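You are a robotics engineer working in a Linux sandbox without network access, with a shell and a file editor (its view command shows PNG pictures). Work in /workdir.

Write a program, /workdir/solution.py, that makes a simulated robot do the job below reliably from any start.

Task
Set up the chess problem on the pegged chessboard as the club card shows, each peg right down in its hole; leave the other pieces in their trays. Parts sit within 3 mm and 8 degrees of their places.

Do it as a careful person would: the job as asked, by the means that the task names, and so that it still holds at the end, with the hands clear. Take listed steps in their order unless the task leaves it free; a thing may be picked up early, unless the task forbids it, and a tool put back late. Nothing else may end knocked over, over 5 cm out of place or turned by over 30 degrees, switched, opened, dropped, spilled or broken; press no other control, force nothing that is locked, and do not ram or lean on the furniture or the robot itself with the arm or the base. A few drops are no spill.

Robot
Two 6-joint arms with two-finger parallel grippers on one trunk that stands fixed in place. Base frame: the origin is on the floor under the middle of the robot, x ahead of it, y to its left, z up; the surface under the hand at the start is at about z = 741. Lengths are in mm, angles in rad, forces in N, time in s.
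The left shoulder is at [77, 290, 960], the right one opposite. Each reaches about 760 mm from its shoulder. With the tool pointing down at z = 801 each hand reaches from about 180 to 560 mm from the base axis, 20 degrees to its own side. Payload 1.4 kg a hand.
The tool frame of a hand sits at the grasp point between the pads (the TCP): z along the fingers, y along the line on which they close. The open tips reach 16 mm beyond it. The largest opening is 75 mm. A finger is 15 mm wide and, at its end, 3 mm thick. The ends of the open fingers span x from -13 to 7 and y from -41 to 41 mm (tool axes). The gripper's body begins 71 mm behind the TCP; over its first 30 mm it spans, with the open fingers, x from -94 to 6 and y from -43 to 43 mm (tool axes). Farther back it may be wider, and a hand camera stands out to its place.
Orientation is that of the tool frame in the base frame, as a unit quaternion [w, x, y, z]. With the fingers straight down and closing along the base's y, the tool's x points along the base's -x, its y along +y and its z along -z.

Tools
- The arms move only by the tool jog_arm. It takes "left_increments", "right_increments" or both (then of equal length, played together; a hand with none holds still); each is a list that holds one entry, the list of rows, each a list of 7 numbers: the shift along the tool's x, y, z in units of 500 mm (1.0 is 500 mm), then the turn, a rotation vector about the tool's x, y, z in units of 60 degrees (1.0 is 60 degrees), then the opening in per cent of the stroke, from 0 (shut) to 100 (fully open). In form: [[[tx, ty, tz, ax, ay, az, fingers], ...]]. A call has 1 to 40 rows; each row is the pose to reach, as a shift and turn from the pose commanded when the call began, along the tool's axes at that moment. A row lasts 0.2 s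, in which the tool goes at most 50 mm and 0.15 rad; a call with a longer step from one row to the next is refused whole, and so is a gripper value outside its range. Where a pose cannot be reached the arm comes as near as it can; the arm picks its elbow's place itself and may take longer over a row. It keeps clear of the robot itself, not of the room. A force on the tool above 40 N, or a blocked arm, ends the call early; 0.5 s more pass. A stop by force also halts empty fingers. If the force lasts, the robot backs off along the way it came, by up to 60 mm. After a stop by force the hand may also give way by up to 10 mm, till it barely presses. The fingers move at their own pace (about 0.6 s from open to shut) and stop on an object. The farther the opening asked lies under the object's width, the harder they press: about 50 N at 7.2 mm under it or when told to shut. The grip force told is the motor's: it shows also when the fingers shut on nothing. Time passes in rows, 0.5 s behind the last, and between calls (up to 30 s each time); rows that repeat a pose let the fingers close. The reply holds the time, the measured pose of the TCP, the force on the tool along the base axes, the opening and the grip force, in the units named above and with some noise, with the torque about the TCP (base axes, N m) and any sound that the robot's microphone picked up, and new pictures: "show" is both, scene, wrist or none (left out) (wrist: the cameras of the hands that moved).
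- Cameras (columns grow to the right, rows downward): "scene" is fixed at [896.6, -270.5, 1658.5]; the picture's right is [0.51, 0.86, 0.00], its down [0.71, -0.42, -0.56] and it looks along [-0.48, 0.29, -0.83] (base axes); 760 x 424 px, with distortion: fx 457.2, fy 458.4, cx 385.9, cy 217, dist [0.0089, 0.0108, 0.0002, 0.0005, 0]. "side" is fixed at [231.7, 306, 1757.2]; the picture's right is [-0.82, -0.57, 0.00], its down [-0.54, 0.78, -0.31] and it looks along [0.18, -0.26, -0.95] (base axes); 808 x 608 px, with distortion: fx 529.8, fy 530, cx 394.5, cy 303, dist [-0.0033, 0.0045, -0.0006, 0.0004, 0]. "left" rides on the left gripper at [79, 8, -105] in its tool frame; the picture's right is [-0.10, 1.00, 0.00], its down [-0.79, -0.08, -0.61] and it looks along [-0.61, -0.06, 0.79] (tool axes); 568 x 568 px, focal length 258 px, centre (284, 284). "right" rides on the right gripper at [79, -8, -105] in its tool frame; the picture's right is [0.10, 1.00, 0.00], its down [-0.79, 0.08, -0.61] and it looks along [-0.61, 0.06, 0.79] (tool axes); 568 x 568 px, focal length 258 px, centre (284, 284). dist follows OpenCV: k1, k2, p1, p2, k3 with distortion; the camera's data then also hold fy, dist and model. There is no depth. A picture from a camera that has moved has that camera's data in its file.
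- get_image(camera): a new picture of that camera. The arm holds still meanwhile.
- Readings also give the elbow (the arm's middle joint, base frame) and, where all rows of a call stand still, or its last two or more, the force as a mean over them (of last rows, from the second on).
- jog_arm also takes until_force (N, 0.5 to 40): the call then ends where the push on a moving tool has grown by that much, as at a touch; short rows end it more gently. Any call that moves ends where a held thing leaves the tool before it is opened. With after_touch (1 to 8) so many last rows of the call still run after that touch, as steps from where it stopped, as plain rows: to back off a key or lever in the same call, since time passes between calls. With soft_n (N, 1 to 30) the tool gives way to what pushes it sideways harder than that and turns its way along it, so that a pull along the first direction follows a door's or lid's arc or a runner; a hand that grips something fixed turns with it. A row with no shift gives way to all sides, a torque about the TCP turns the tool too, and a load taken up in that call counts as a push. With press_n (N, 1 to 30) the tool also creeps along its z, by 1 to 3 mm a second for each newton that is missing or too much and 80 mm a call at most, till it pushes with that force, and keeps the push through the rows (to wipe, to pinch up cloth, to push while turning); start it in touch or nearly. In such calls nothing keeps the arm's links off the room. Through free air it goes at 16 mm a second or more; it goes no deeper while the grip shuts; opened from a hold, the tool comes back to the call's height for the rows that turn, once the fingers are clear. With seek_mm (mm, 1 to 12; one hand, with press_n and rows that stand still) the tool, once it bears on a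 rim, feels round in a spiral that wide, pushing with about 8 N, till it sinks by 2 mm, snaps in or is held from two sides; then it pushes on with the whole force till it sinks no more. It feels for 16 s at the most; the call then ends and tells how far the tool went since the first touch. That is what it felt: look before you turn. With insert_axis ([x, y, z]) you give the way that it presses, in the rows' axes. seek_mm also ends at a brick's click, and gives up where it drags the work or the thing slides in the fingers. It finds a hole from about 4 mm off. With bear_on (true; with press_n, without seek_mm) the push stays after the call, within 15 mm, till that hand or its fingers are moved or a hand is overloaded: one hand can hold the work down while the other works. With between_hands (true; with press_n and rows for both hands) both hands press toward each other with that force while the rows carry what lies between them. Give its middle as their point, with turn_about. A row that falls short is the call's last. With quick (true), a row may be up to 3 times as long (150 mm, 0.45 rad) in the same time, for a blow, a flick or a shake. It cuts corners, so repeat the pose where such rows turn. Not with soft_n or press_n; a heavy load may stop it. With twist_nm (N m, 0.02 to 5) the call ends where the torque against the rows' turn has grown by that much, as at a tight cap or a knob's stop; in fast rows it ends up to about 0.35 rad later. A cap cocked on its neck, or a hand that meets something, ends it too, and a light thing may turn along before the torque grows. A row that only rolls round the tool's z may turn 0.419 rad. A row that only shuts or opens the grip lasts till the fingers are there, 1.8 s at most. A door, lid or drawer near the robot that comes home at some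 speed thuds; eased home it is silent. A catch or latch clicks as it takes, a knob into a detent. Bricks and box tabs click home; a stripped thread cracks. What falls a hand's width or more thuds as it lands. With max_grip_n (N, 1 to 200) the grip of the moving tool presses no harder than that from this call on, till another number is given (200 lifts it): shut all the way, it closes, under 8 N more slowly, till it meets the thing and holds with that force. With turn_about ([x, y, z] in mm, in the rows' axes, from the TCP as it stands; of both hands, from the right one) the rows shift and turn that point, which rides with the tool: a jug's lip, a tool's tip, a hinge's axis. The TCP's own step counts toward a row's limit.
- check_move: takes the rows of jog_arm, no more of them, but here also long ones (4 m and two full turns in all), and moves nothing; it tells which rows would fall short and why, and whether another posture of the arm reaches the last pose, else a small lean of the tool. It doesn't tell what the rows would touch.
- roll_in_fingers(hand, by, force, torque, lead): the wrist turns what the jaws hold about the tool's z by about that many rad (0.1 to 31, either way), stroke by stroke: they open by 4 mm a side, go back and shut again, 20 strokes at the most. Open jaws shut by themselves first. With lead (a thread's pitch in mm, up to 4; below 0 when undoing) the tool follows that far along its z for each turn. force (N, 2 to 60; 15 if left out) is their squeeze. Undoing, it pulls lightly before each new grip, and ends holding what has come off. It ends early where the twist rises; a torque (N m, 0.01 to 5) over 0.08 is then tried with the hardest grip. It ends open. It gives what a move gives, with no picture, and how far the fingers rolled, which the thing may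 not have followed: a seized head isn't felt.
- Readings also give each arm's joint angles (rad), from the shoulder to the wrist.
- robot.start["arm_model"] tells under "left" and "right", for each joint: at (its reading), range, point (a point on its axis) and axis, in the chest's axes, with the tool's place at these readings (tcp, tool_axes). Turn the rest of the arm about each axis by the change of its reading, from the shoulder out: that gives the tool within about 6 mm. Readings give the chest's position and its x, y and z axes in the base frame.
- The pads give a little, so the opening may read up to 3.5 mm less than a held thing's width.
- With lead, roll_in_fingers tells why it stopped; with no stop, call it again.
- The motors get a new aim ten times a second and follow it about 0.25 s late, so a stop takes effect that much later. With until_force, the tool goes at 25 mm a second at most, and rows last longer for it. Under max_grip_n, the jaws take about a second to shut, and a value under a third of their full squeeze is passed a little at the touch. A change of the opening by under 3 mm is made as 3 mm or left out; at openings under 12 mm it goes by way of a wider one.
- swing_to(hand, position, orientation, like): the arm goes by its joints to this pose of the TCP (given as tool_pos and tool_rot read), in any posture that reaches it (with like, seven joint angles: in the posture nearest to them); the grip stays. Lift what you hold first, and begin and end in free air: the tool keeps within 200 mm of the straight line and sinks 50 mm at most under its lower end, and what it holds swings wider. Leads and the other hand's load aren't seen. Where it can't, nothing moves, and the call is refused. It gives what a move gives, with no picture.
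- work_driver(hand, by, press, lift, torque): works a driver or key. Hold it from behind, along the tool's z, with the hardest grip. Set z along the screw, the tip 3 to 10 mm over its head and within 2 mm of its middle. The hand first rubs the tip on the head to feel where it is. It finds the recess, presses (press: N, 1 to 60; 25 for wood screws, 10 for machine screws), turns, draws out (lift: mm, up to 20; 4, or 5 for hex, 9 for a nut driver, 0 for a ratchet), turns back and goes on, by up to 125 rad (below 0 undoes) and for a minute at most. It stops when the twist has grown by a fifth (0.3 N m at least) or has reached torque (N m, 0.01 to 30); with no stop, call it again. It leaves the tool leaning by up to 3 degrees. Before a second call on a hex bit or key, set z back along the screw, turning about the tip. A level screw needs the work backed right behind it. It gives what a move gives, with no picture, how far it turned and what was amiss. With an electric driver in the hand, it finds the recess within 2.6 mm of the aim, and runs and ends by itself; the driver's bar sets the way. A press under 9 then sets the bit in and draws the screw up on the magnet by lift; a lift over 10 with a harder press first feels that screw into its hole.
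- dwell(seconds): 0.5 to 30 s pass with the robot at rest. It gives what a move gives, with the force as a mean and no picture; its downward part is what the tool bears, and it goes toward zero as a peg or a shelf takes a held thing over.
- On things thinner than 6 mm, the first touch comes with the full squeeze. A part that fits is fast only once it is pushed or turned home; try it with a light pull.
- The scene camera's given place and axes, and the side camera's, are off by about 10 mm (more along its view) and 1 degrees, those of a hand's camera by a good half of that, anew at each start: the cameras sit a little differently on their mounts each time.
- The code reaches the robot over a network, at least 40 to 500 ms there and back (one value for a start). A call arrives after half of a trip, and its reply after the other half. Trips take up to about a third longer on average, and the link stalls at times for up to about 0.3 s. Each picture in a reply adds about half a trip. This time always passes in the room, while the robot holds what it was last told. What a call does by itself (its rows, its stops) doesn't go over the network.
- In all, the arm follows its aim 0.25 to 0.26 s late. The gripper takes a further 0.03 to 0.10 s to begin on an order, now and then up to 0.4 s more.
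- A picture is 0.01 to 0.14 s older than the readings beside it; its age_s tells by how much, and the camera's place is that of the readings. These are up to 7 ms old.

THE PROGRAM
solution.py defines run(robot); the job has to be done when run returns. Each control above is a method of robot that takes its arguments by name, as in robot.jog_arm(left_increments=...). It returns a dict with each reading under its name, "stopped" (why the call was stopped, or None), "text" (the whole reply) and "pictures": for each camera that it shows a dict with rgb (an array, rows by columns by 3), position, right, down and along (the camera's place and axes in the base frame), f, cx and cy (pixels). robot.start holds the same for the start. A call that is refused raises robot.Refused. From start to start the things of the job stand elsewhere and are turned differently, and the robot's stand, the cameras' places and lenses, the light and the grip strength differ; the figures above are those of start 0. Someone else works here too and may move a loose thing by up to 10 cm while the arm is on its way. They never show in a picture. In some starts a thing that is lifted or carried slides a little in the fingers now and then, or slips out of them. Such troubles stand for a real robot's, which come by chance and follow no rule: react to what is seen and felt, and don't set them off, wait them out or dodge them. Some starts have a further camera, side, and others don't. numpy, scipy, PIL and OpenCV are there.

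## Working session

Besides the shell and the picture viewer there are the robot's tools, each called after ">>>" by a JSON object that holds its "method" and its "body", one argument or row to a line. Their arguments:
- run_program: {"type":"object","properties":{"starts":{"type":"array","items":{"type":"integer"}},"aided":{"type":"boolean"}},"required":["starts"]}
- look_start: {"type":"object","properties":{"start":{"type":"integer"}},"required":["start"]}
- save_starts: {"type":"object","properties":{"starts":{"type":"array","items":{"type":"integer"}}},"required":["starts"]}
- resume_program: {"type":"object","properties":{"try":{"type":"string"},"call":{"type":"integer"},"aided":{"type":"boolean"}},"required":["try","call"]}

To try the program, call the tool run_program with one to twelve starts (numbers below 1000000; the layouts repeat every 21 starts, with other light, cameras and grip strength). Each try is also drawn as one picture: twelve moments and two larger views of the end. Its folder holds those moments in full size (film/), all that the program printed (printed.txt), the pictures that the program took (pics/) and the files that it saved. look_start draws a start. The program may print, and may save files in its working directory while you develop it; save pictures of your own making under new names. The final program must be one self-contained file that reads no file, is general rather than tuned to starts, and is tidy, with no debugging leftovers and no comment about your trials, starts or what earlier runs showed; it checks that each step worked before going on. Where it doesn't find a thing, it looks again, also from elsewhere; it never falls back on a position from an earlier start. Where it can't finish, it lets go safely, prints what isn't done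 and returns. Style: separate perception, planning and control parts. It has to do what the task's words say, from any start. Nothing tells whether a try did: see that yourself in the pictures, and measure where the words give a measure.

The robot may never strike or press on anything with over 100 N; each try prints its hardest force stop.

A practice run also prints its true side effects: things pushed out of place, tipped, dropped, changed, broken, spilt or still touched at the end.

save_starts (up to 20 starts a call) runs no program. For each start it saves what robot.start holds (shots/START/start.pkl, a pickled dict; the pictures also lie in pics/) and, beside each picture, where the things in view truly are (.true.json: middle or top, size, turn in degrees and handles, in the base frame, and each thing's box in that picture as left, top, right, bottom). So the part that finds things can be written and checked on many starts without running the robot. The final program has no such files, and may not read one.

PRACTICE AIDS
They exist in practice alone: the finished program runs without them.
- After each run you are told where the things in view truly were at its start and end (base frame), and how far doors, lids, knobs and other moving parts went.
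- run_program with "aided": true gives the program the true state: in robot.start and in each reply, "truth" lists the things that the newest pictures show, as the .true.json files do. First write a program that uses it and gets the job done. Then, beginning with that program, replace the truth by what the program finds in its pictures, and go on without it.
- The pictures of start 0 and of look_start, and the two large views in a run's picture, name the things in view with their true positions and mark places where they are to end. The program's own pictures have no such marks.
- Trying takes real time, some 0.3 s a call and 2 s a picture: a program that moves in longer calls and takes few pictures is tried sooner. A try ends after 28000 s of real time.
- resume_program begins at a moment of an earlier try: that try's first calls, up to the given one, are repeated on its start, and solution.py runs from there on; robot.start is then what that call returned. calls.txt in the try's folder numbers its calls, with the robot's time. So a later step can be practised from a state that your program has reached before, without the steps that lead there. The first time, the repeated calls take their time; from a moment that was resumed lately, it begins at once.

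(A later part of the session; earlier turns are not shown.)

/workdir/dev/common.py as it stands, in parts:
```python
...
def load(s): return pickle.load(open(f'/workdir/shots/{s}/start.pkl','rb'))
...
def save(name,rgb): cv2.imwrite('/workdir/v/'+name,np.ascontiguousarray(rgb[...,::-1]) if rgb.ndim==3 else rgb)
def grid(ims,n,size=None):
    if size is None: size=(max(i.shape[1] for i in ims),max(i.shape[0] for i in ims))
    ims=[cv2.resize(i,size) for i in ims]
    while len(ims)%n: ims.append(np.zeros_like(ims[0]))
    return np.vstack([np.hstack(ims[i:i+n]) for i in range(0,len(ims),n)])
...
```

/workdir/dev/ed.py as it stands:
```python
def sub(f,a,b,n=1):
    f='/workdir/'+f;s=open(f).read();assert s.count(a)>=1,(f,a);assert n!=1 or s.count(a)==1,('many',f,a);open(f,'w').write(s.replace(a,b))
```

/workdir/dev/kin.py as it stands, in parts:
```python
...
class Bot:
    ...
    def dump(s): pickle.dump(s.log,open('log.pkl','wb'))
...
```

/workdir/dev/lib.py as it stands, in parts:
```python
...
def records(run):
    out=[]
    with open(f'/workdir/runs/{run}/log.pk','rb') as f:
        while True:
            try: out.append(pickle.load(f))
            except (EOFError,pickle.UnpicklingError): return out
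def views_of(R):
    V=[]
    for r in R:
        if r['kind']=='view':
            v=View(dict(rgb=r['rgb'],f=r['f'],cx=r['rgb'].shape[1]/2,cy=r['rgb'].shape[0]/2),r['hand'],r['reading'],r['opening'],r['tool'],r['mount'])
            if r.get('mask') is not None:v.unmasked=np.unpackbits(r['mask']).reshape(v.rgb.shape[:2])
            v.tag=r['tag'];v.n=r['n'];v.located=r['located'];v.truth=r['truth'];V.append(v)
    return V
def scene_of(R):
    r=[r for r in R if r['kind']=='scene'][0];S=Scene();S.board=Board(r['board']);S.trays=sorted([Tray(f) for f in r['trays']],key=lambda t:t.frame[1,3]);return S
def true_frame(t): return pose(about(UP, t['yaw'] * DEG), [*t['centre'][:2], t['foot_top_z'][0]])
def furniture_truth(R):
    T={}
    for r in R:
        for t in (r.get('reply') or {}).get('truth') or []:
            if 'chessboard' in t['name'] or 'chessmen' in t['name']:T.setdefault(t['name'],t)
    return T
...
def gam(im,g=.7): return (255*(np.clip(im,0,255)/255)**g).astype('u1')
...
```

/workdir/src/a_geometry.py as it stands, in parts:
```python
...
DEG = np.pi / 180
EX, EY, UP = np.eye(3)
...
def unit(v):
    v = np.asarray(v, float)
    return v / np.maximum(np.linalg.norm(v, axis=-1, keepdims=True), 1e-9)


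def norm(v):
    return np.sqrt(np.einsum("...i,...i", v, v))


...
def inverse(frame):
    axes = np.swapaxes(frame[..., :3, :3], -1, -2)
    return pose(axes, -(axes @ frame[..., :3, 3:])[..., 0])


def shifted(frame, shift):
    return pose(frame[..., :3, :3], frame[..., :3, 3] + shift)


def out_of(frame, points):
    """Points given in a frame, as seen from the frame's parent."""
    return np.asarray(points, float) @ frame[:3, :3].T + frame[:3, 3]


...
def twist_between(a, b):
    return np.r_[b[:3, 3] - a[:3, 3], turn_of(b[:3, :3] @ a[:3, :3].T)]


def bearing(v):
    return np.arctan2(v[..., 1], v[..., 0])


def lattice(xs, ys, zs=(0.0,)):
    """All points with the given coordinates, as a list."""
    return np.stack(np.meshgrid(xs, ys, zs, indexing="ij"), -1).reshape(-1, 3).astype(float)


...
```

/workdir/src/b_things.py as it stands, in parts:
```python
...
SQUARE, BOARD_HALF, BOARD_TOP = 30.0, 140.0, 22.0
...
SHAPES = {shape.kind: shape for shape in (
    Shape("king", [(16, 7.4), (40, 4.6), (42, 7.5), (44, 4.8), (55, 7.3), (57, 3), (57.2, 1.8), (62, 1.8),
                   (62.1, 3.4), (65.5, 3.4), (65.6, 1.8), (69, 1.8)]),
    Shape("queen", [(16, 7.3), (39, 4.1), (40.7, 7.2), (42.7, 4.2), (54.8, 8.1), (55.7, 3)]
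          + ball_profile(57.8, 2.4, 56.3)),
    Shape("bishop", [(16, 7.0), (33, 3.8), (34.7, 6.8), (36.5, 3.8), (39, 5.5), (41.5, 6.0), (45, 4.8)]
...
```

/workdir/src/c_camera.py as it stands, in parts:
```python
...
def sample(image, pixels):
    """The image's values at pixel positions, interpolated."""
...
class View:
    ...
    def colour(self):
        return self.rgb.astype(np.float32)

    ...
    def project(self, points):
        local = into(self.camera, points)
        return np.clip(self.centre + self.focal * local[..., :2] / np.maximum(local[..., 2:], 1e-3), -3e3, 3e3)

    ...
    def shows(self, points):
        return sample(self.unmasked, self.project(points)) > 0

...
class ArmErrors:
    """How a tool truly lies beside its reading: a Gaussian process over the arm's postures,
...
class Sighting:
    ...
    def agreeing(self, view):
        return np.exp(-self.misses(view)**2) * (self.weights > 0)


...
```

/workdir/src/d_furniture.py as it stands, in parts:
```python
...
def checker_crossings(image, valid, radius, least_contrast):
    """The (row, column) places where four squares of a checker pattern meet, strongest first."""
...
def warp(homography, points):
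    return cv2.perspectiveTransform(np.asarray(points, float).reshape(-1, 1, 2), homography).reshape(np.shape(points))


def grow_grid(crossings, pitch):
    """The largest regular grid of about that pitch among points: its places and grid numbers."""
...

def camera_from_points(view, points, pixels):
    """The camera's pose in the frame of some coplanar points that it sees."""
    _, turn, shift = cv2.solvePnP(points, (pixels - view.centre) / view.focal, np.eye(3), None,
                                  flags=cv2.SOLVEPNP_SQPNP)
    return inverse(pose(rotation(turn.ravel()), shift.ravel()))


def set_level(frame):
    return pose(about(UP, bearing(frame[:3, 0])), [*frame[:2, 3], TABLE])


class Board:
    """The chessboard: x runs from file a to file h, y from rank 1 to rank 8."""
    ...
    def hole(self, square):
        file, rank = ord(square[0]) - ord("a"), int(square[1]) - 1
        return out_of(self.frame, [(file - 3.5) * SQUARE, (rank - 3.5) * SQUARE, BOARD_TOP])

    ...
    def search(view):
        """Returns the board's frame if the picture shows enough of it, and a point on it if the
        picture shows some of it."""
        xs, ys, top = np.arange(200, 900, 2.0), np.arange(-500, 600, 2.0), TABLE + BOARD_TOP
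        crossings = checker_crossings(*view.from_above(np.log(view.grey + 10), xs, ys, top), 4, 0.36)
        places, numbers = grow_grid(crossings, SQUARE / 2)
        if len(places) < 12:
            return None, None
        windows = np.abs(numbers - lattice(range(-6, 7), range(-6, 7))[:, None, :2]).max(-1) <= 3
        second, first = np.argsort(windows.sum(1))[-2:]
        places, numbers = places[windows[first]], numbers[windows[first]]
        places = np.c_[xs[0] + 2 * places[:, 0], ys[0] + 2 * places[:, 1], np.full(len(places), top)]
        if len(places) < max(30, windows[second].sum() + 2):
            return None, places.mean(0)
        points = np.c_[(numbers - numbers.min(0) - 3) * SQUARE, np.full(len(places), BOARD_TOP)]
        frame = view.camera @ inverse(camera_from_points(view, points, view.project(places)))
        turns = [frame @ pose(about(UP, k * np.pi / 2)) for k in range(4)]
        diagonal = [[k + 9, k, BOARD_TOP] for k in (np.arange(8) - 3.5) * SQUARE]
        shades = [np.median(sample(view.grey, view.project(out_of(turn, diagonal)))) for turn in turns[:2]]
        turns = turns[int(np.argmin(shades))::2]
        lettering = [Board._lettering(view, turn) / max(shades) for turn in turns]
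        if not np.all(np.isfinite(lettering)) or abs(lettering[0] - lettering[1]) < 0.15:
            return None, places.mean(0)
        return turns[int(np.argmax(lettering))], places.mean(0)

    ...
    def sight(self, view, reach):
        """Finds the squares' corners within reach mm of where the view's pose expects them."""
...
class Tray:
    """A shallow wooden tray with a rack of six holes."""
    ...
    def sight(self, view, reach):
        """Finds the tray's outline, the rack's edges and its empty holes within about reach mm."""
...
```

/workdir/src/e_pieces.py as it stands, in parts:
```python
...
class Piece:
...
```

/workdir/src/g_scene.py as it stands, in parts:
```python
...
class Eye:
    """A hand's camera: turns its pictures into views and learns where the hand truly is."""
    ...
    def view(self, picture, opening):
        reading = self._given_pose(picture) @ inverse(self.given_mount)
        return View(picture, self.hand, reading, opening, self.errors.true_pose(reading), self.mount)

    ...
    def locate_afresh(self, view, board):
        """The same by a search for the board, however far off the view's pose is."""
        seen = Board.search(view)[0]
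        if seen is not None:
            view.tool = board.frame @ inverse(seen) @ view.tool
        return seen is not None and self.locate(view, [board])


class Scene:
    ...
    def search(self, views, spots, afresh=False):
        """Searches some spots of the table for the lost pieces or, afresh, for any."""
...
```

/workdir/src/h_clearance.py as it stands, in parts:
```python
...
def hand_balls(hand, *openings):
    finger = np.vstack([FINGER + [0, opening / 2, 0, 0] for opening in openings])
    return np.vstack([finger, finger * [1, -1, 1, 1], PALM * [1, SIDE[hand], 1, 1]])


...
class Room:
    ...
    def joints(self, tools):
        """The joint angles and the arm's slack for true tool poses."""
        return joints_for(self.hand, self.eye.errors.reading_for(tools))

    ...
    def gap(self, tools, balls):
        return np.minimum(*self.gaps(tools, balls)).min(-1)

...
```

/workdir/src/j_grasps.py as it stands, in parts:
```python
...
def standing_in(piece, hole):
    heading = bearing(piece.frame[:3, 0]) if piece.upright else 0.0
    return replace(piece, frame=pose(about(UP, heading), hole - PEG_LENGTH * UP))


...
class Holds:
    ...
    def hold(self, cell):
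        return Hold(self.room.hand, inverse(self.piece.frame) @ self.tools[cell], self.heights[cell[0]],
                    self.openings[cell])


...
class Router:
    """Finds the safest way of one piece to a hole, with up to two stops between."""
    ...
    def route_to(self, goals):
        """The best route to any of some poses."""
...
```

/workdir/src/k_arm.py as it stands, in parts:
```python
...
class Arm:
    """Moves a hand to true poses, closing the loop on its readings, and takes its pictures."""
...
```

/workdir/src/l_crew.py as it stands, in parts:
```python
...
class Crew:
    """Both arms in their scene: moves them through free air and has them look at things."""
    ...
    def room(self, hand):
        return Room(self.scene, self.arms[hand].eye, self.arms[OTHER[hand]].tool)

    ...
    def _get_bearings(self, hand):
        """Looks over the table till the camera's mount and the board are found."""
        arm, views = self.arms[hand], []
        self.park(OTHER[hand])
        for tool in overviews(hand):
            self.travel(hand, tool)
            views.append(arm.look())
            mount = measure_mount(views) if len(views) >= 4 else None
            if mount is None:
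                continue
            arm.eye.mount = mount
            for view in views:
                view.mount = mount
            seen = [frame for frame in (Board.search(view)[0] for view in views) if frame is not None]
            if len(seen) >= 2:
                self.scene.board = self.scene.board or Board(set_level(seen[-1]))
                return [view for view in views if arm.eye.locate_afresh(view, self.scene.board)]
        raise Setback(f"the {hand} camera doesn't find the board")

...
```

```bash
cd /workdir && cut -c1-220 runs/013_start1/notes.txt | head -120; echo; cut -c1-220 runs/013_start14/notes.txt
```

```text
[34]   found black rook [ 495.9 -366.9  768.7] tilt 0 head -25 | truth d[ 0.5 -0.3 -2.3] tilt 0 @34
[34]   found black queen [ 492.9 -306.9  776.9] tilt 0 head -26 | truth d[ 0.3 -0.4 -1.1] tilt 0 @34
[34]   found black knight [ 565.6 -363.2  770.6] tilt 1 head 22 | truth d[ 0.2  0.5 -1.4] tilt 0 @34
[34]   found black pawn [ 482.5 -420.6  764.7] tilt 0 head 178 | truth d[ 0.2 -1.2 -0.3] tilt 0 @34
[34]   found black pawn [ 507.5 -202.   765. ] tilt 0 head -55 | truth d[-1.3 -0.5 -0. ] tilt 0 @34
[34]   found black king [ 652.8 -332.2  753. ] tilt 94 head -11 | truth d[ 0.3  0.7 -1. ] tilt 93 @34
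[51]   found white king [388.1 282.9 757.3] tilt 86 head -177 | truth d[ 0.6 -0.2  0.3] tilt 86 @51
[51]   found white rook [457.7 392.7 770.7] tilt 0 head -49 | truth d[-0.   0.8 -0.3] tilt 0 @51
[51]   found white bishop [527.7 396.2 773.6] tilt 1 head 17 | truth d[-0.   0.5 -0.4] tilt 0 @51
[51]   found white queen [480.6 209.8 757.2] tilt 97 head 109 | truth d[1.3 0.  0.2] tilt 97 @51
[51]   found white pawn [401.9 389.  765.6] tilt 0 head -4 | truth d[-0.8 -0.1  0.6] tilt 0 @51
[51]   found white knight [588.3 362.6 752.4] tilt 97 head -86 | truth d[-0.4  1.1 -0.6] tilt 97 @51
[51] ADVANCE h8 1 cpu 27
[56]  PLAN T black king [ 652.7 -332.3  753.5] tilt 93 head -11 | truth d[ 0.2  0.6 -0.5] tilt 93 @56 risk 4.4 right s 54 open 39 [ 666.7 -333.3  763.3] tilt 39 head -25 roll -1 skew 15 pad [ 2.3 -0.  12. ] to [337.5 -49
[58]   aim 0.59 shift [ 1.1 -0.8 -1. ] togo [  2.7  -1.2 -56.8] lead [ 1.2 -0.1  0.1]
[60]   aim 0.69 shift [ 1.2 -1.  -0.7] togo [  0.4  -1.2 -25.2] lead [ 1.8 -0.6 -0.5]
[67]    locate r aim False [0. 0. 0. 0. 0. 0.]
[67]   aim 0.67 shift [ 1.5 -2.6 -0.5] togo [-0.  -1.1 -0.2] lead [ 0.6 -0.  -1.7]
[71]   held 0.77/0.79 open 13.3 pivot [ 1.3  0.7 12. ] gamma 130 out 11 dtip [-0.7 -9.5  1.8] tilt 91  | truth d[ 2.6 -1.7 -1.4] tilt 93 @71
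[78]   laid black king [337.1 -49.3 751.5] tilt 87 head 90 | truth d[-2.4  1.4  2.5] tilt 93 @78
[78] ADVANCE h8 2 cpu 39
[82]  PLAN H black king [338.9 -50.5 749.7] tilt 93 head 90 | truth d[-0.6  0.3  0.7] tilt 93 @82 risk 1.7 right s 54 open 32 [339.1 -29.7 759.5] tilt -21 head 90 roll -0 skew -0 pad [-2.6  0.  10.5] to [667.7 -82.8 787.
[84]   aim 0.71 shift [ 0.1  0.  -0.3] togo [ -1.2   0.2 -54.9] lead [-0.5  0.9  0.9]
[86]   aim 0.69 shift [ 0.1 -0.1 -0.4] togo [ -1.7  -0.6 -30.5] lead [-1.2  0.1 -1.8]
[90]    locate r aim False [0. 0. 0. 0. 0. 0.]
[90]   aim 0.60 shift [ 0.  -0.2 -0.5] togo [ 0.3  0.5 -1.2] lead [-1.   0.1 -2.9]
[93]    locate r aim False [0. 0. 0. 0. 0. 0.]
[93]   aim 0.58 shift [-0.1 -0.2 -0.5] togo [ 0.2  0.4 -0.8] lead [-0.9  0.5 -4.4]
[97]   held 0.69/0.69 open 13.6 pivot [-2.9  0.  12. ] gamma 71 out 3 dtip [-0.6 -2.7  2.2] tilt 92  | truth d[-0.4 -0.3 -0.6] tilt 92 @97
[99]   held 0.57/0.57 open 13.6 pivot [-3.4  0.1 12.9] gamma 70 out 3 dtip [-1.  -0.   2.3] tilt 7 tip [ 2.7 -2.4 35.6] | truth d[ 2.1  0.7 -0.1] tilt 9 @99
[103]   held 0.67/0.68 open 13.6 pivot [-2.8  0.1 11.5] gamma 72 out 3 dtip [ 1.3 -0.3 -3.2] tilt 10 tip [-3.5 -1.7 15.2] | truth d[-0.5 -0.8  0.2] tilt 9 @103
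[104]   over [663.9 -85.1 825.9] tilt 63 head 20 roll 3
[111]   held 0.66/0.66 open 13.6 pivot [-2.7  0.1 11.6] gamma 71 out 3 dtip [0.  0.  0.3] tilt 8 tip [-1.7  0.7 -0.2] | truth d[-0.2 -0.1 -0.1] tilt 8 @111
[115]   held 0.64/0.63 open 13.6 pivot [-2.6  0.1 11.4] gamma 71 out 3 dtip [ 0.   0.  -0.1] tilt 8 tip [-0.9  1.1  2.4] | truth d[-0.5 -0.7 -0.4] tilt 8 @115
[122]   held 0.65/0.64 open 13.6 pivot [-2.6  0.1 11.5] gamma 71 out 3 dtip [ 0.  -0.1 -0. ] tilt 8 tip [0.  0.5 4.1] | truth d[-0.7 -0.2  0.2] tilt 8 @122
[126]   held 0.62/0.63 open 13.6 pivot [-2.5  0.2 11.6] gamma 72 out 3 dtip [ 0.2 -0.  -0.3] tilt 9 tip [-0.4 -0.5 -4.7] | truth d[-0.8 -0.2 -0.6] tilt 9 @126
[126]   stand up
[134]    locate r set False [0. 0. 0. 0. 0. 0.]
[135]   held 0.65/0.65 open 13.9 pivot [-2.6  0.1 11.9] gamma 64 out 3 dtip [ 0.   0.1 -0. ] tilt 1 tip [-1.   0.3 -6.3] | truth d[-0.6  0.4  0.2] tilt 1 @135
[140]   seated 0.76 black king [667.7 -82.8 787.5] tilt 0 head 0 | truth d[ 0.   0.  -0.5] tilt 0 @140
[140] ADVANCE e8 1 cpu 57
[146]  PLAN H black rook [ 495.9 -366.9  769.1] tilt 0 head -12 | truth d[ 0.4 -0.4 -1.9] tilt 0 @146 risk 1.8 right s 40 open 34 [ 491.  -366.9  787.9] tilt 52 head -0 roll 0 skew 0 pad [-1.7 -0.   5. ] to [667.2   7.2 
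[148]   aim 0.69 shift [0.4 0.1 0.6] togo [  1.6  -1.8 -53.6] lead [ 1.8 -1.   1.6]
[150]   aim 0.70 shift [ 0.5 -0.1  0.4] togo [ -1.4   1.7 -27.6] lead [ 0.7  0.1 -0.2]
[153]   aim 0.70 shift [ 0.  -0.1  1.4] togo [-0.7  1.3 -0.1] lead [ 1.1 -0.3 -0.5]
[155]   aim 0.73 shift [0.2 0.1 1.5] togo [-0.5  1.1  0.9] lead [0.5 0.1 0.6]
[159]   held 0.70/0.70 open 15.8 pivot [-2.5  0.1  5. ] gamma 53 out -1 dtip [-0.4  0.7 -0.6] tilt 1  | truth d[ 0.8 -0.7 -0.5] tilt 1 @159
[161]   held 0.74/0.74 open 15.8 pivot [-2.8  0.2  5.5] gamma 53 out -0 dtip [-0.3 -0.2  0.5] tilt 1 tip [-3.   0.8 33.2] | truth d[1.1 0.1 0.1] tilt 1 @161
[165]   held 0.76/0.77 open 15.8 pivot [-2.1  0.1  4.1] gamma 52 out -0 dtip [ 0.4 -0.1 -0.9] tilt 1 tip [-1.3 -0.3 15.6] | truth d[-0.6 -0.4 -0.5] tilt 1 @165
[166]   over [664.6   5.9 809.3] tilt 53 head 26 roll -0
[170]   held 0.72/0.72 open 15.8 pivot [-2.   0.1  4.3] gamma 53 out -1 dtip [ 0.2  0.  -0.1] tilt 0 tip [-0.6 -1.2  0.4] | truth d[-0.6 -0.2 -0.7] tilt 1 @170
[177]   held 0.74/0.74 open 15.8 pivot [-2.1  0.1  4.1] gamma 52 out -1 dtip [-0.2  0.1  0. ] tilt 1 tip [ 0.1 -0.7  3.5] | truth d[-0.1  0.1  0.4] tilt 1 @177
[181]   held 0.73/0.73 open 15.8 pivot [-2.   0.   4.1] gamma 54 out -1 dtip [ 0.8  0.  -0.9] tilt 1 tip [-0.4 -0.6 -5.5] | truth d[ 0.1 -0.6 -0.6] tilt 1 @181
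[186]   seated 0.75 black rook [667.2   7.2 775.9] tilt 0 head 0 | truth d[-0.   0.  -0.1] tilt 0 @186
[186] ADVANCE h7 1 cpu 67
[192]  PLAN H black pawn [ 507.6 -202.1  765.1] tilt 0 head -164 | truth d[-1.2 -0.6  0.1] tilt 0 @192 risk 1.2 right s 33 open 30 [ 503.1 -203.1  781.1] tilt 40 head 12 roll 0 skew 0 pad [-1.7 -0.   5. ] to [637.7 -83. 
[194]   aim 0.76 shift [ 1.   0.2 -0.5] togo [  2.2   0.5 -57.4] lead [ 1.7 -0.1  1.6]
[196]   aim 0.76 shift [ 1.1  0.4 -0.5] togo [ -0.9  -0.5 -29.9] lead [ 0.7 -0.1 -0.9]
[200]   aim 0.73 shift [ 1.   0.5 -0.1] togo [ 0.6 -0.1 -1.2] lead [ 0.5 -0.  -0.3]
[204]   held 0.73/0.77 open 10.8 pivot [-2.5  0.4  6.7] gamma 41 out 1 dtip [-0.1 -0.1  1.2] tilt 2  | truth d[ 0.9  0.6 -1.1] tilt 1 @204
[206]   held 0.59/0.60 open 10.8 pivot [-3.1  0.6  7.7] gamma 43 out 1 dtip [-0.1  0.2  0.4] tilt 1 tip [ 2.1 -2.2 34.7] | truth d[ 2.4  0.9 -0.7] tilt 2 @206
[210]   held 0.67/0.72 open 10.8 pivot [-1.4  0.3  5. ] gamma 41 out 1 dtip [ 0.9 -0.4 -1.9] tilt 2 tip [-2.2 -1.  16.1] | truth d[-0.7 -0.2 -0.3] tilt 2 @210
[211]   over [634.4 -84.  805.6] tilt 41 head 21 roll 1
[216]   held 0.66/0.66 open 10.8 pivot [-1.6 -0.2  5.5] gamma 42 out 0 dtip [0.3 0.  0. ] tilt 1 tip [-1.2  0.   1.5] | truth d[ 0.3 -0.   0.2] tilt 1 @216
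[220]   held 0.69/0.71 open 10.8 pivot [-1.2 -0.5  4.9] gamma 40 out -0 dtip [-0.4  0.   0.1] tilt 1 tip [-0.3  0.4  2.8] | truth d[-0.4 -1.1 -0.5] tilt 1 @220
[223]   held 0.62/0.65 open 10.8 pivot [-1.8  0.2  5.5] gamma 43 out 1 dtip [ 0.5  0.1 -0.4] tilt 2 tip [-1.1 -0.1 -5.8] | truth d[-0.5  0.1 -0.2] tilt 1 @223
[228]   seated 0.75 black pawn [637.7 -83.  772.7] tilt 0 head 0 | truth d[ 0.  -1.  -0.3] tilt 0 @228
[228] ADVANCE g7 1 cpu 81
[234]  PLAN H black pawn [ 482.5 -420.6  765. ] tilt 0 head 151 | truth d[ 0.2 -1.1 -0. ] tilt 0 @234 risk 1.6 right s 33 open 30 [ 477.8 -419.6  780.7] tilt 44 head -12 roll -0 skew -0 pad [-1.7 -0.   5. ] to [637.5 -53
[236]   aim 0.77 shift [ 1.1 -0.2 -0.6] togo [  2.8  -1.2 -56.4] lead [ 1.4 -0.6  1.7]
[238]   aim 0.78 shift [ 1.3 -0.2 -0.4] togo [  0.2  -0.5 -27.7] lead [ 1.5 -1.4  0.2]
[242]   aim 0.74 shift [ 2.4  0.2 -0.1] togo [-0.4 -0.4  0.1] lead [ 1.2 -0.1 -0.8]
[246]   held 0.78/0.78 open 10.8 pivot [-2.6  0.3  5.5] gamma 45 out 1 dtip [-0.4 -0.1 -0.1] tilt 1  | truth d[ 3.7 -0.9 -1. ] tilt 1 @246
[248]    locate r set False [0. 0. 0. 0. 0. 0.]
[248]   held 0.77/0.77 open 10.8 pivot [-2.9  0.5  5.9] gamma 46 out 1 dtip [-0.  -0.   0.2] tilt 3 tip [-2.4 -0.  36.5] | truth d[ 1.7 -0.7 -0.9] tilt 5 @248
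[252]   held 0.62/0.62 open 10.8 pivot [-2.4  0.4  4.9] gamma 47 out 1 dtip [ 1.  -0.1 -1.5] tilt 1 tip [ 1.3  1.5 16.1] | truth d[ 0.4 -0.3 -0.3] tilt 3 @252
[253]   over [631.6 -53.6 802.7] tilt 47 head -3 roll 1
[260]   held 0.67/0.67 open 10.8 pivot [-2.2  0.3  4.5] gamma 47 out 1 dtip [ 0.  -0.  -0.3] tilt 0 tip [0.8 0.2 4.3] | truth d[-0.1 -0.7 -0. ] tilt 2 @260
[263]   held 0.66/0.65 open 10.8 pivot [-2.   0.3  4.5] gamma 48 out 1 dtip [ 0.6  0.  -0.5] tilt 2 tip [-1.4 -0.4 -6. ] | truth d[ 0.2 -0.3 -0.4] tilt 2 @263
[269]    locate r set False [0. 0. 0. 0. 0. 0.]
[269]   seated 0.55 black pawn [637.5 -53.  772.7] tilt 0 head 0 | truth d[-0.   0.  -0.3] tilt 0 @269
[269] ADVANCE h6 1 cpu 92
[275]  PLAN T white knight [588.3 362.8 752.5] tilt 96 head -87 | truth d[-0.4  1.3 -0.5] tilt 97 @275 risk 5.9 left s 35 open 37 [588.8 352.7 763.4] tilt -0 head -87 roll -0 skew -0 pad [-0.5 -0.  12. ] to [336.7  90.3 
[275] SETBACK there is no free way for the left arm
[275]   RECOVER  there is no free way for the left arm
[275] ADVANCE h6 2 cpu 117
[279]  PLAN T white knight [588.3 362.8 752.5] tilt 96 head -87 | truth d[-0.4  1.3 -0.5] tilt 97 @279 risk 6.0 left s 35 open 37 [588.8 352.8 763.3] tilt -0 head -87 roll -0 skew -0 pad [-0.5  0.  12. ] to [336.7  90.3 
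[279] SETBACK there is no free way for the left arm
[279]   RECOVER  there is no free way for the left arm
[279] ADVANCE h6 3 cpu 142
[283]  PLAN T white knight [588.4 362.9 752.5] tilt 97 head -87 | truth d[-0.3  1.4 -0.5] tilt 97 @283 risk 6.0 left s 35 open 37 [588.9 352.8 763.2] tilt -1 head -87 roll -0 skew -0 pad [-0.6  0.  12. ] to [336.7  90.3 
[283] SETBACK there is no free way for the left arm
[283]   RECOVER  there is no free way for the left arm
[283] ADVANCE h6 4 cpu 166
[287]  PLAN T white knight [588.4 362.9 752.3] tilt 96 head -87 | truth d[-0.3  1.4 -0.7] tilt 97 @287 risk 6.0 left s 35 open 37 [589.  352.8 763.2] tilt -0 head -87 roll -0 skew 0 pad [-0.5 -0.  12. ] to [336.7  90.3 7
[287] SETBACK there is no free way for the left arm
[287]   RECOVER  there is no free way for the left arm
[287] ADVANCE h6 5 cpu 191
[291]  PLAN T white knight [588.4 362.9 752.4] tilt 96 head -87 | truth d[-0.3  1.4 -0.6] tilt 97 @291 risk 6.0 left s 35 open 37 [588.9 352.8 763.2] tilt -0 head -87 roll -0 skew -0 pad [-0.5  0.  12. ] to [336.7  90.3 
[291] SETBACK there is no free way for the left arm
[291]   RECOVER  there is no free way for the left arm
[291] ADVANCE h6 6 cpu 215
[295]  PLAN T white knight [588.3 362.9 752.4] tilt 97 head -87 | truth d[-0.4  1.4 -0.6] tilt 97 @295 risk 6.0 left s 35 open 37 [588.9 352.8 763.2] tilt -1 head -87 roll -0 skew -0 pad [-0.6  0.  12. ] to [336.7  90.3 
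[295] SETBACK there is no free way for the left arm
[295]   RECOVER  there is no free way for the left arm
[295] ADVANCE h6 7 cpu 240
[295] Traceback (most recent call last):
  File "solution.py", line 2482, in run
    job.work();print('open',job.open_squares())
    ~~~~~~~~^^
  File "solution.py", line 2343, in work
    self._advance(square)
    ~~~~~~~~~~~~~^^^^^^^^
  File "solution.py", line 2417, in g
    if before:before(s,*a,**k)
              ~~~~~~^^^^^^^^^^
  File "solution.py", line 2469, in _a0
    if STAT.count('!')>=LIMIT:raise RuntimeError('too many setbacks')
                              ^^^^^^^^^^^^^^^^^^^^^^^^^^^^^^^^^^^^^^^
RuntimeError: too many setbacks

[18] SETBACK a tray isn't found
[18] Traceback (most recent call last):
  File "solution.py", line 2481, in run
    job=Job(robot);job.prepare()
                   ~~~~~~~~~~~^^
  File "solution.py", line 2330, in prepare
    self.crew.find_furniture()
    ~~~~~~~~~~~~~~~~~~~~~~~~^^
  File "solution.py", line 2418, in g
    r=f(s,*a,**k)
  File "solution.py", line 2009, in find_furniture
    raise Setback("a tray isn't found")
<run_path>.Setback: a tray isn't found
```

```bash
cd /workdir/dev && export OMP_NUM_THREADS=1 OPENBLAS_NUM_THREADS=1 && cat >> lib.py <<'E'
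class _NoRobot:
    class Refused(Exception):pass
def state(path):
    st=pickle.load(open('/workdir/runs/'+path+'.pk','rb'));c=Crew.__new__(Crew);S=c.scene=Scene()
    S.board=Board(st['board']);S.trays=[Tray(f) for f in st['trays']];S.pieces=[Piece(a,SHAPES[k],f) for a,k,f in st['pieces']];c.arms={}
    for h,d in st['arms'].items():
        a=c.arms[h]=Arm.__new__(Arm);a.robot=_NoRobot();a.hand=h
        a.command,a.aim,a.reading,a.opening=d['command'],d['aim'],d['reading'],d['opening']
        e=a.eye=Eye.__new__(Eye);e.hand=h;e.mount=d['mount'];e.given_mount=d['given'];e.errors=ArmErrors(h);vars(e.errors).update(d['err'])
    return c,st
E
cat > q1.py <<'E'
from lib import *
c,st=state('013_start1/state_275')
S=c.scene;p=[p for p in S.pieces if p.name==('white','knight')][0]
t=time.time();r=Router(S,[a.eye for a in c.arms.values()],p);print(r.taking_risk,time.time()-t)
route=r.route_to([standing_in(p,S.board.hole('h6'))]);print(route.risk,time.time()-t)
goal=p.frame@route.hold.tool;room=c.room('left')
for dz in (0,20,40,60,80,120):
    j,s=room.joints(shifted(goal,dz*UP));print(dz,j,s,room.gap(shifted(goal,dz*UP)[None],hand_balls('left',75,37)))
print(room.joints(c.arms['left'].tool))
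E
python q1.py
cat > q2.py <<'E'
from lib import *
R=records('013_start14');V=views_of(R);print([(v.n,v.hand,v.located) for v in V])
save('q2.png',grid([gam(v.rgb) for v in V],4,(380,380)))
E
python q2.py
```

```text
1.7529649033753374 1.1835041046142578
5.931951342202468 8.974462985992432
0 [-0.03  1.3   0.59  1.23  1.58 -1.54] 7.941562233477896 [-10.68]
20 [-0.03  1.29  0.54  1.3   1.58 -1.54] 5.650077746583918 [9.32]
40 [-0.03  1.29  0.44  1.38  1.58 -1.54] 2.620255001021178 [23.32]
60 [-0.03  1.35  0.24  1.52  1.58 -1.54] -1.0455627533915504 [29.07]
80 [-0.03  1.32  0.24  1.56  1.58 -1.54] -5.718364408431171 [69.32]
120 [-0.03  1.24  0.24  1.64  1.58 -1.54] -19.955044516791443 [126.32]
(array([-0.03,  0.81,  1.01,  0.94,  1.95,  0.8 ]), np.float64(37.88404504647582))
[(3, 'left', True), (5, 'left', True), (7, 'left', True), (9, 'left', True), (12, 'right', False), (14, 'right', True), (16, 'right', True), (18, 'right', True)]
```

View /workdir/v/q2.png

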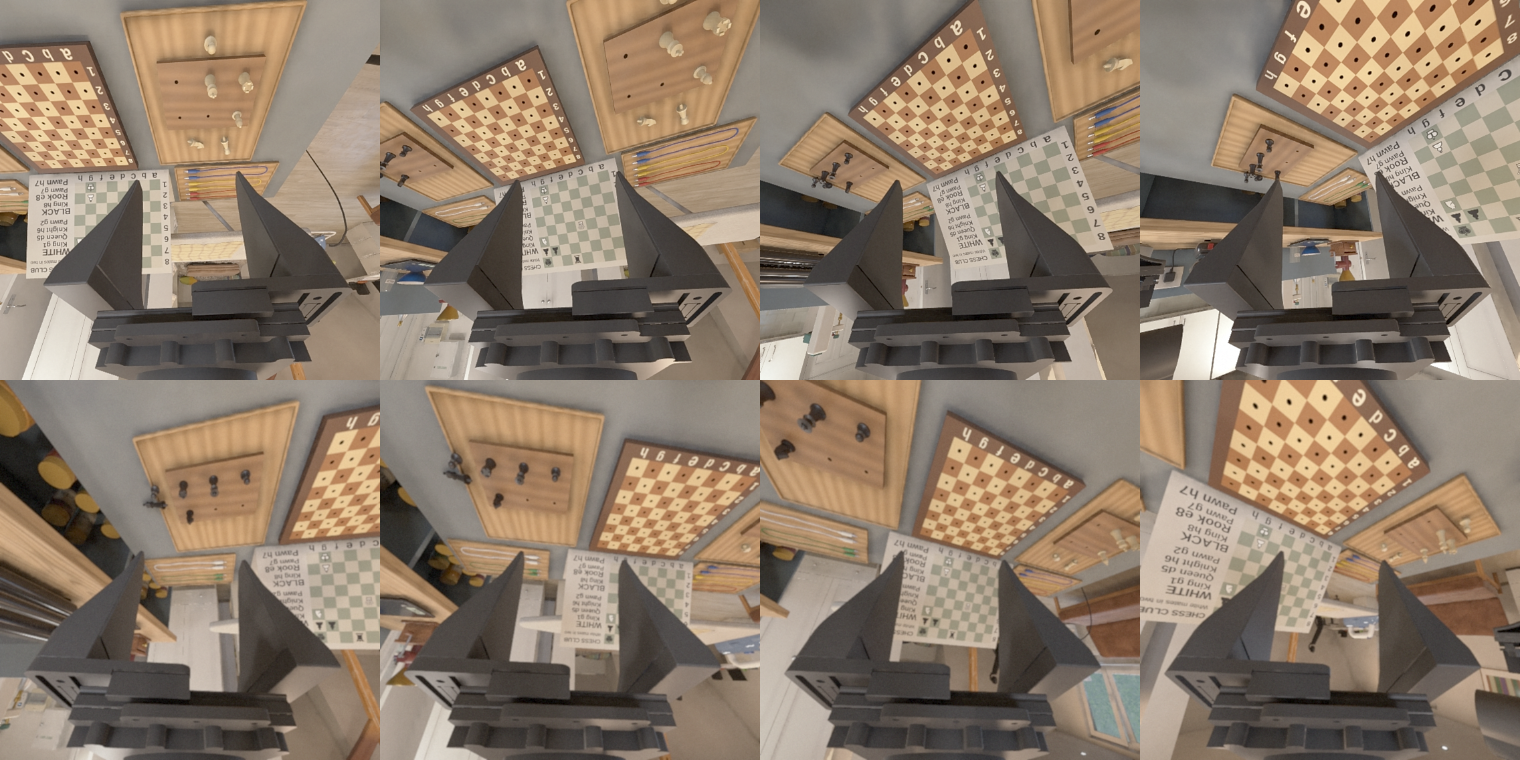

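```bash
cd /workdir/dev && export OMP_NUM_THREADS=1 OPENBLAS_NUM_THREADS=1 && cat > q2.py <<'E'
from lib import *
R=records('013_start14');V=views_of(R)
seen=[Board.search(v)[0] for v in V]
for v,s in zip(V,seen):print(v.n,None if s is None else s[:3,3],twist_between(v.reading,v.tool)*[1,1,1,57,57,57])
B=Board(set_level(seen[3]))
T=furniture_truth(R)
for k,t in T.items():print(k,out_of(B.frame@inverse(true_frame(T['pegged chessboard'])),t['centre']),t['yaw'])
f=Tray.fit
def fit(s,views):
    print('start',s.frame[:3,3],bearing(s.frame[:3,0])/DEG);r=f(s,views);print(r,s.frame[:3,3],bearing(s.frame[:3,0])/DEG)
    for v in views:
        a=s.sight(v,2).agreeing(v);print(v.n,len(a),a.sum().round(),end=' | ')
    print();return r
Tray.fit=fit
Tray.search([v for v in V if v.located],B)
E
python q2.py
```

```text
3 [556.06  31.92 740.85] [-16.4   -8.51   5.32  -0.12   0.04  -0.26]
5 [556.    31.97 740.89] [-11.51  -8.2    5.57   0.25   0.03  -0.39]
7 [556.05  31.98 740.88] [-7.55 -7.12  4.7   0.63 -0.09 -0.29]
9 [555.99  31.96 740.8 ] [-1.87 -4.46  3.14  1.15 -0.49 -0.12]
12 None [0. 0. 0. 0. 0. 0.]
14 [555.69  31.49 741.56] [ 4.4  -6.71  7.82  0.17 -1.36  0.78]
16 [555.8   31.78 741.28] [-1.13 -5.25  6.9   0.19 -1.28  0.7 ]
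18 [555.92  32.07 740.96] [-5.25 -6.38  5.13  0.41 -0.95  0.75]
pegged chessboard [555.99  31.96 752.  ] -86.0
black chessmen tray [ 582.81 -276.2   750.  ] -85.0
white chessmen tray [502.37 359.01 750.  ] -85.0
start [ 585.   -278.04  741.  ] -83.99999999999997
True [ 582.75 -277.27  741.  ] -82.8748790425282
3 25 22.0 | 5 150 143.0 | 7 205 181.0 | 9 224 201.0 | 14 211 145.0 | 16 138 92.0 | 18 31 24.0 | 
start [475.   361.96 741.  ] 8.0
False [474.49 379.64 741.  ] 7.236200076122139
3 179 67.0 | 5 125 41.0 | 7 66 27.0 | 9 0 0.0 | 14 57 23.0 | 16 152 48.0 | 18 226 87.0 | 
```

```bash
cd /workdir/dev && export OMP_NUM_THREADS=1 OPENBLAS_NUM_THREADS=1 && (fc-list 2>/dev/null | head; ls /usr/share/fonts/* 2>/dev/null; python -c "import matplotlib;print(matplotlib.get_data_path())") ; cat > q3.py <<'E'
from lib import *
ims=[]
for r in ('007_start0','007_start7','007_start13'):
    R=records(r);V=[v for v in views_of(R) if v.tag=='card'];print(r,[(v.n,v.hand,v.located) for v in V])
    ims+=[v.rgb[::-1,::-1] for v in V[:1]]
save('q3.png',grid(ims[:2],2))
E
python q3.py
```

```text
007_start0 [(44, 'right', False), (79, 'left', False)]
007_start7 [(48, 'right', False), (87, 'left', True)]
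007_start13 [(48, 'right', True), (87, 'left', False)]Traceback (most recent call last):
  File "<string>", line 1, in <module>
    import matplotlib;print(matplotlib.get_data_path())
    ^^^^^^^^^^^^^^^^^
ModuleNotFoundError: No module named 'matplotlib'
```

View /workdir/v/q3.png

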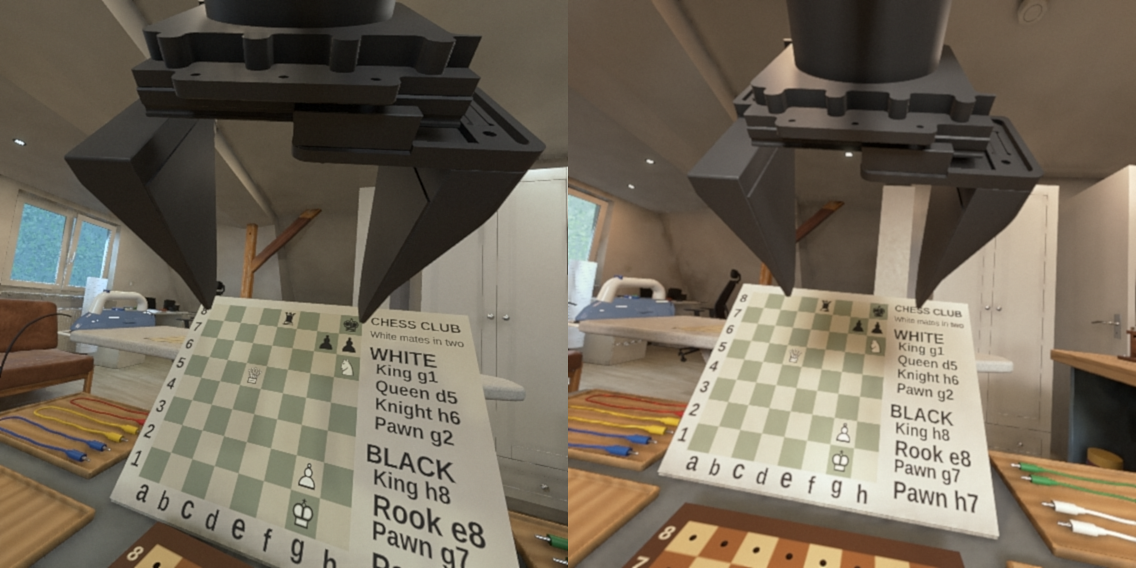

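```bash
cd /workdir/dev && export OMP_NUM_THREADS=1 OPENBLAS_NUM_THREADS=1 && cat > e1.py <<'E'
from ed import sub
sub('src/d_furniture.py','''def camera_from_points(''','''def inner_corners(crossings, pitch):
    """The inner corners of a chessboard among crossings and, if enough of them are there to tell
    which they are, their grid numbers from 0 to 6."""
    places, numbers = grow_grid(crossings, pitch)
    windows = np.abs(numbers - lattice(range(-6, 7), range(-6, 7))[:, None, :2]).max(-1) <= 3
    second, first = windows[np.argsort(windows.sum(1))[-2:]]
    if first.sum() < max(30, second.sum() + 2):
        return places[first], None
    return places[first], numbers[first] - numbers[first].min(0)


def camera_from_points(''')
sub('src/d_furniture.py','''        places, numbers = grow_grid(crossings, SQUARE / 2)
        if len(places) < 12:
            return None, None
        windows = np.abs(numbers - lattice(range(-6, 7), range(-6, 7))[:, None, :2]).max(-1) <= 3
        second, first = np.argsort(windows.sum(1))[-2:]
        places, numbers = places[windows[first]], numbers[windows[first]]
        places = np.c_[xs[0] + 2 * places[:, 0], ys[0] + 2 * places[:, 1], np.full(len(places), top)]
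        if len(places) < max(30, windows[second].sum() + 2):
            return None, places.mean(0)
        points = np.c_[(numbers - numbers.min(0) - 3) * SQUARE, np.full(len(places), BOARD_TOP)]
''','''        places, numbers = inner_corners(crossings, SQUARE / 2)
        if numbers is None:
            return None
        places = np.c_[xs[0] + 2 * places[:, 0], ys[0] + 2 * places[:, 1], np.full(len(places), top)]
        points = np.c_[(numbers - 3) * SQUARE, np.full(len(places), BOARD_TOP)]
''')
sub('src/d_furniture.py','''            return None, places.mean(0)
        return turns[int(np.argmax(lettering))], places.mean(0)''','''            return None
        return turns[int(np.argmax(lettering))]''')
sub('src/d_furniture.py','''        """Returns the board's frame if the picture shows enough of it, and a point on it if the
        picture shows some of it."""''','''        """The board's frame if the picture shows enough of it, else None."""''')
sub('src/g_scene.py','Board.search(view)[0]','Board.search(view)')
sub('src/l_crew.py','(Board.search(view)[0] for view in views)','map(Board.search, views)')
E
python e1.py; cat > ../src/f_card.py <<'E'
# ======================================================================================
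# Perception: the club card, which leans behind the board.
# ======================================================================================

CARD_MIDDLE = np.array([275.0, 0.0, 133.0])  # Roughly, from the board's frame along the base's axes.
CARD_UP = np.array([np.sin(29 * DEG), 0.0, np.cos(29 * DEG)])
CARD_SQUARE = 35.0
CELL = 32  # Pixels to a square of the straightened diagram.


def straightened_diagram(view, board, cell=CELL):
    """The card's diagram as if seen squarely, and where the picture shows it; or None."""
    step = CARD_SQUARE / 15
    down, right = lattice(np.arange(-90, 91), np.arange(-150, 121))[:, :2].T * step
    plane = board.frame[:3, 3] + CARD_MIDDLE - np.outer(down, CARD_UP) - np.outer(right, EY)
    pixels = view.project(plane).reshape(181, -1, 2)
    image = sample(np.log(view.colour[..., ::2].mean(2) + 10), pixels)
    places, numbers = inner_corners(checker_crossings(image, sample(view.unmasked, pixels) > 0, 4, 0.12), 15)
    if numbers is None:
        return None
    quarter_turns = np.round(unit(np.linalg.lstsq(numbers - numbers.mean(0), places, rcond=None)[0]))
    corners = ((numbers - 3) @ quarter_turns + 4) * cell - 0.5
    mapping = cv2.findHomography(corners, pixels[tuple(places.astype(int).T)])[0]
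    if mapping is None:
        return None
    pixels = warp(mapping, lattice(range(8 * cell), range(8 * cell))[:, :2]).reshape(8 * cell, -1, 2)
    return sample(view.colour, pixels), sample(view.unmasked, pixels) > 0
E
cat > q3.py <<'E'
from lib import *
ims=[];D=[]
for r in ('007_start0','007_start7','007_start13','013_start1','012_start0','010_start0','011_start0'):
    R=records(r);S=scene_of(R)
    for v in views_of(R):
        if not v.shows(S.board.frame[:3,3]+CARD_MIDDLE+lattice([0],[-50,50,150])).sum()>1:continue
        d=straightened_diagram(v,S.board,96)
        print(r,v.n,v.tag,d is not None,'' if d is None else d[1].mean().round(2),end='; ')
        if d is not None:D.append((r,v.n,v.tag,*d,norm(v.eye-S.board.frame[:3,3]-CARD_MIDDLE)/v.focal))
pickle.dump(D,open('/tmp/D.pk','wb'))
D.sort(key=lambda d:d[-1])
save('q3.png',grid([gam(d[3]) for d in D[:8]],4,(380,380)))
E
python q3.py
```

```text
007_start0 5 over True 0.88; 007_start0 9 over False ; 007_start0 12 over False ; 007_start0 14 over False ; 007_start0 16 over True 0.88; 007_start0 18 over False ; 007_start0 28 survey black False ; 007_start0 30 survey black False ; 007_start0 42 black pegged knight True 0.82; 007_start0 44 card False ; 007_start0 51 survey white True 0.82; 007_start0 53 survey white False ; 007_start0 67 white pegged knight False ; 007_start0 71 white pegged queen False ; 007_start0 75 white pegged bishop False ; 007_start0 79 card False ; 007_start7 5 over False ; 007_start7 12 over True 0.97; 007_start7 16 over True 0.96; 007_start7 18 over False ; 007_start7 26 survey black False ; 007_start7 28 survey black False ; 007_start7 30 survey black True 0.83; 007_start7 42 black pegged king False ; 007_start7 48 card False ; 007_start7 55 survey white False ; 007_start7 57 survey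 white False ; 007_start7 61 survey white False ; 007_start7 83 white pegged bishop False ; 007_start7 87 card False ; 007_start13 3 over False ; 007_start13 5 over False ; 007_start13 7 over False ; 007_start13 9 over False ; 007_start13 12 over False ; 007_start13 14 over False ; 007_start13 16 over False ; 007_start13 18 over False ; 007_start13 28 survey black True 0.83; 007_start13 48 card True 1.0; 007_start13 55 survey white True 0.97; 007_start13 57 survey white False ; 007_start13 79 white pegged queen False ; 007_start13 81 white pegged queen False ; 007_start13 83 white pegged bishop True 0.83; 007_start13 87 card True 0.99; 013_start1 5 over True 0.92; 013_start1 9 over False ; 013_start1 12 over False ; 013_start1 16 over True 1.0; 013_start1 32 survey True 0.74; 013_start1 34 survey False ; 013_start1 37 survey False ; 013_start1 43 survey False ; 013_start1 56 examine False ; 013_start1 99 set False ; 013_start1 148 aim False ; 013_start1 150 aim False ; 013_start1 153 aim True 0.76; 013_start1 155 aim False ; 013_start1 159 aim False ; 013_start1 165 set False ; 013_start1 170 set False ; 013_start1 177 set False ; 013_start1 181 set False ; 013_start1 185 set False ; 013_start1 186 set False ; 013_start1 210 set False ; 013_start1 216 set False ; 013_start1 220 set False ; 013_start1 223 set False ; 013_start1 227 set False ; 013_start1 248 set False ; 013_start1 251 set False ; 013_start1 252 set False ; 013_start1 260 set False ; 013_start1 263 set False ; 013_start1 268 set False ; 013_start1 269 set False ; 013_start1 273 examine True 0.82; 013_start1 277 examine True 0.81; 013_start1 281 examine True 0.81; 013_start1 285 examine False ; 013_start1 289 examine False ; 013_start1 293 examine True 0.8; 012_start0 67 above False ; 012_start0 71 above False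 ; 012_start0 76 over False ; 012_start0 82 in True 0.98; 012_start0 85 arc True 0.98; 012_start0 88 arc True 0.99; 012_start0 91 arc False ; 012_start0 94 arc True 1.0; 012_start0 101 down True 1.0; 012_start0 105 end True 0.96; 010_start0 55 hover True 0.82; 010_start0 66 closed False ; 010_start0 71 lifted False ; 
```

View /workdir/v/q3.png

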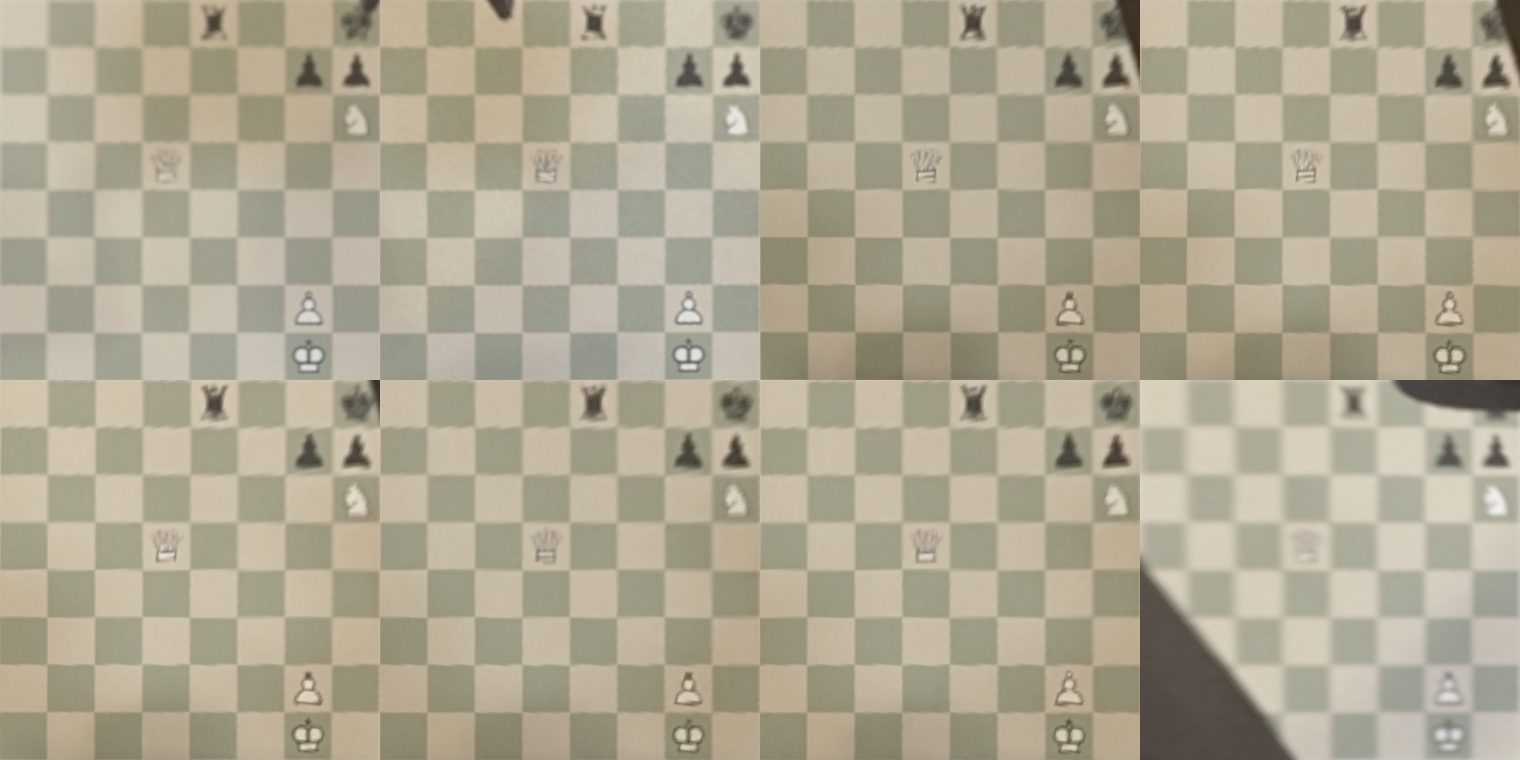

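```bash
cd /workdir/dev && export OMP_NUM_THREADS=1 OPENBLAS_NUM_THREADS=1 && cat > q4.py <<'E'
from lib import *
ims=[]
for r in ('007_start0','007_start7'):
    R=records(r);S=scene_of(R)
    for t in [t for x in R for t in (x.get('reply') or {}).get('truth') or [] if 'card' in t['name']][:1]:print(t,furniture_truth(R)['pegged chessboard']['centre'])
    for v in views_of(R):
        if v.tag!='card' and v.n!=9:continue
        step = CARD_SQUARE / 15
        down, right = lattice(np.arange(-90, 91), np.arange(-150, 121))[:, :2].T * step
        plane = S.board.frame[:3, 3] + CARD_MIDDLE - np.outer(down, CARD_UP) - np.outer(right, EY)
        pixels = v.project(plane).reshape(181, -1, 2)
        image = sample(np.log(v.colour[..., ::2].mean(2) + 10), pixels)
        c=checker_crossings(image, sample(v.unmasked, pixels) > 0, 4, 0.12)
        p,n=grow_grid(c,15);print(len(c),len(p))
        im=cv2.resize(sample(v.colour,pixels).astype('u1'),None,fx=2,fy=2)
        for a in c:cv2.circle(im,(int(2*a[1]),int(2*a[0])),2,(255,0,0),-1)
        for a in p:cv2.circle(im,(int(2*a[1]),int(2*a[0])),2,(0,0,255),-1)
        ims.append(im)
save('q3.png',grid(ims,3))
E
python q4.py
```

```text
{'name': 'chess club card', 'centre': [839.0, 7.0, 874.0], 'size': [420.0, 193.0, 265.0], 'yaw': -94.0, 'tilt': 0, 'foot_top_z': [741.0, 1007.0]} [575.0, 14.0, 752.0]
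82 45
161 0
171 24
{'name': 'chess club card', 'centre': [858.0, 54.0, 876.0], 'size': [420.0, 193.0, 265.0], 'yaw': -85.0, 'tilt': 0, 'foot_top_z': [743.0, 1008.0]} [572.0, 12.0, 754.0]
69 30
152 17
143 0
```

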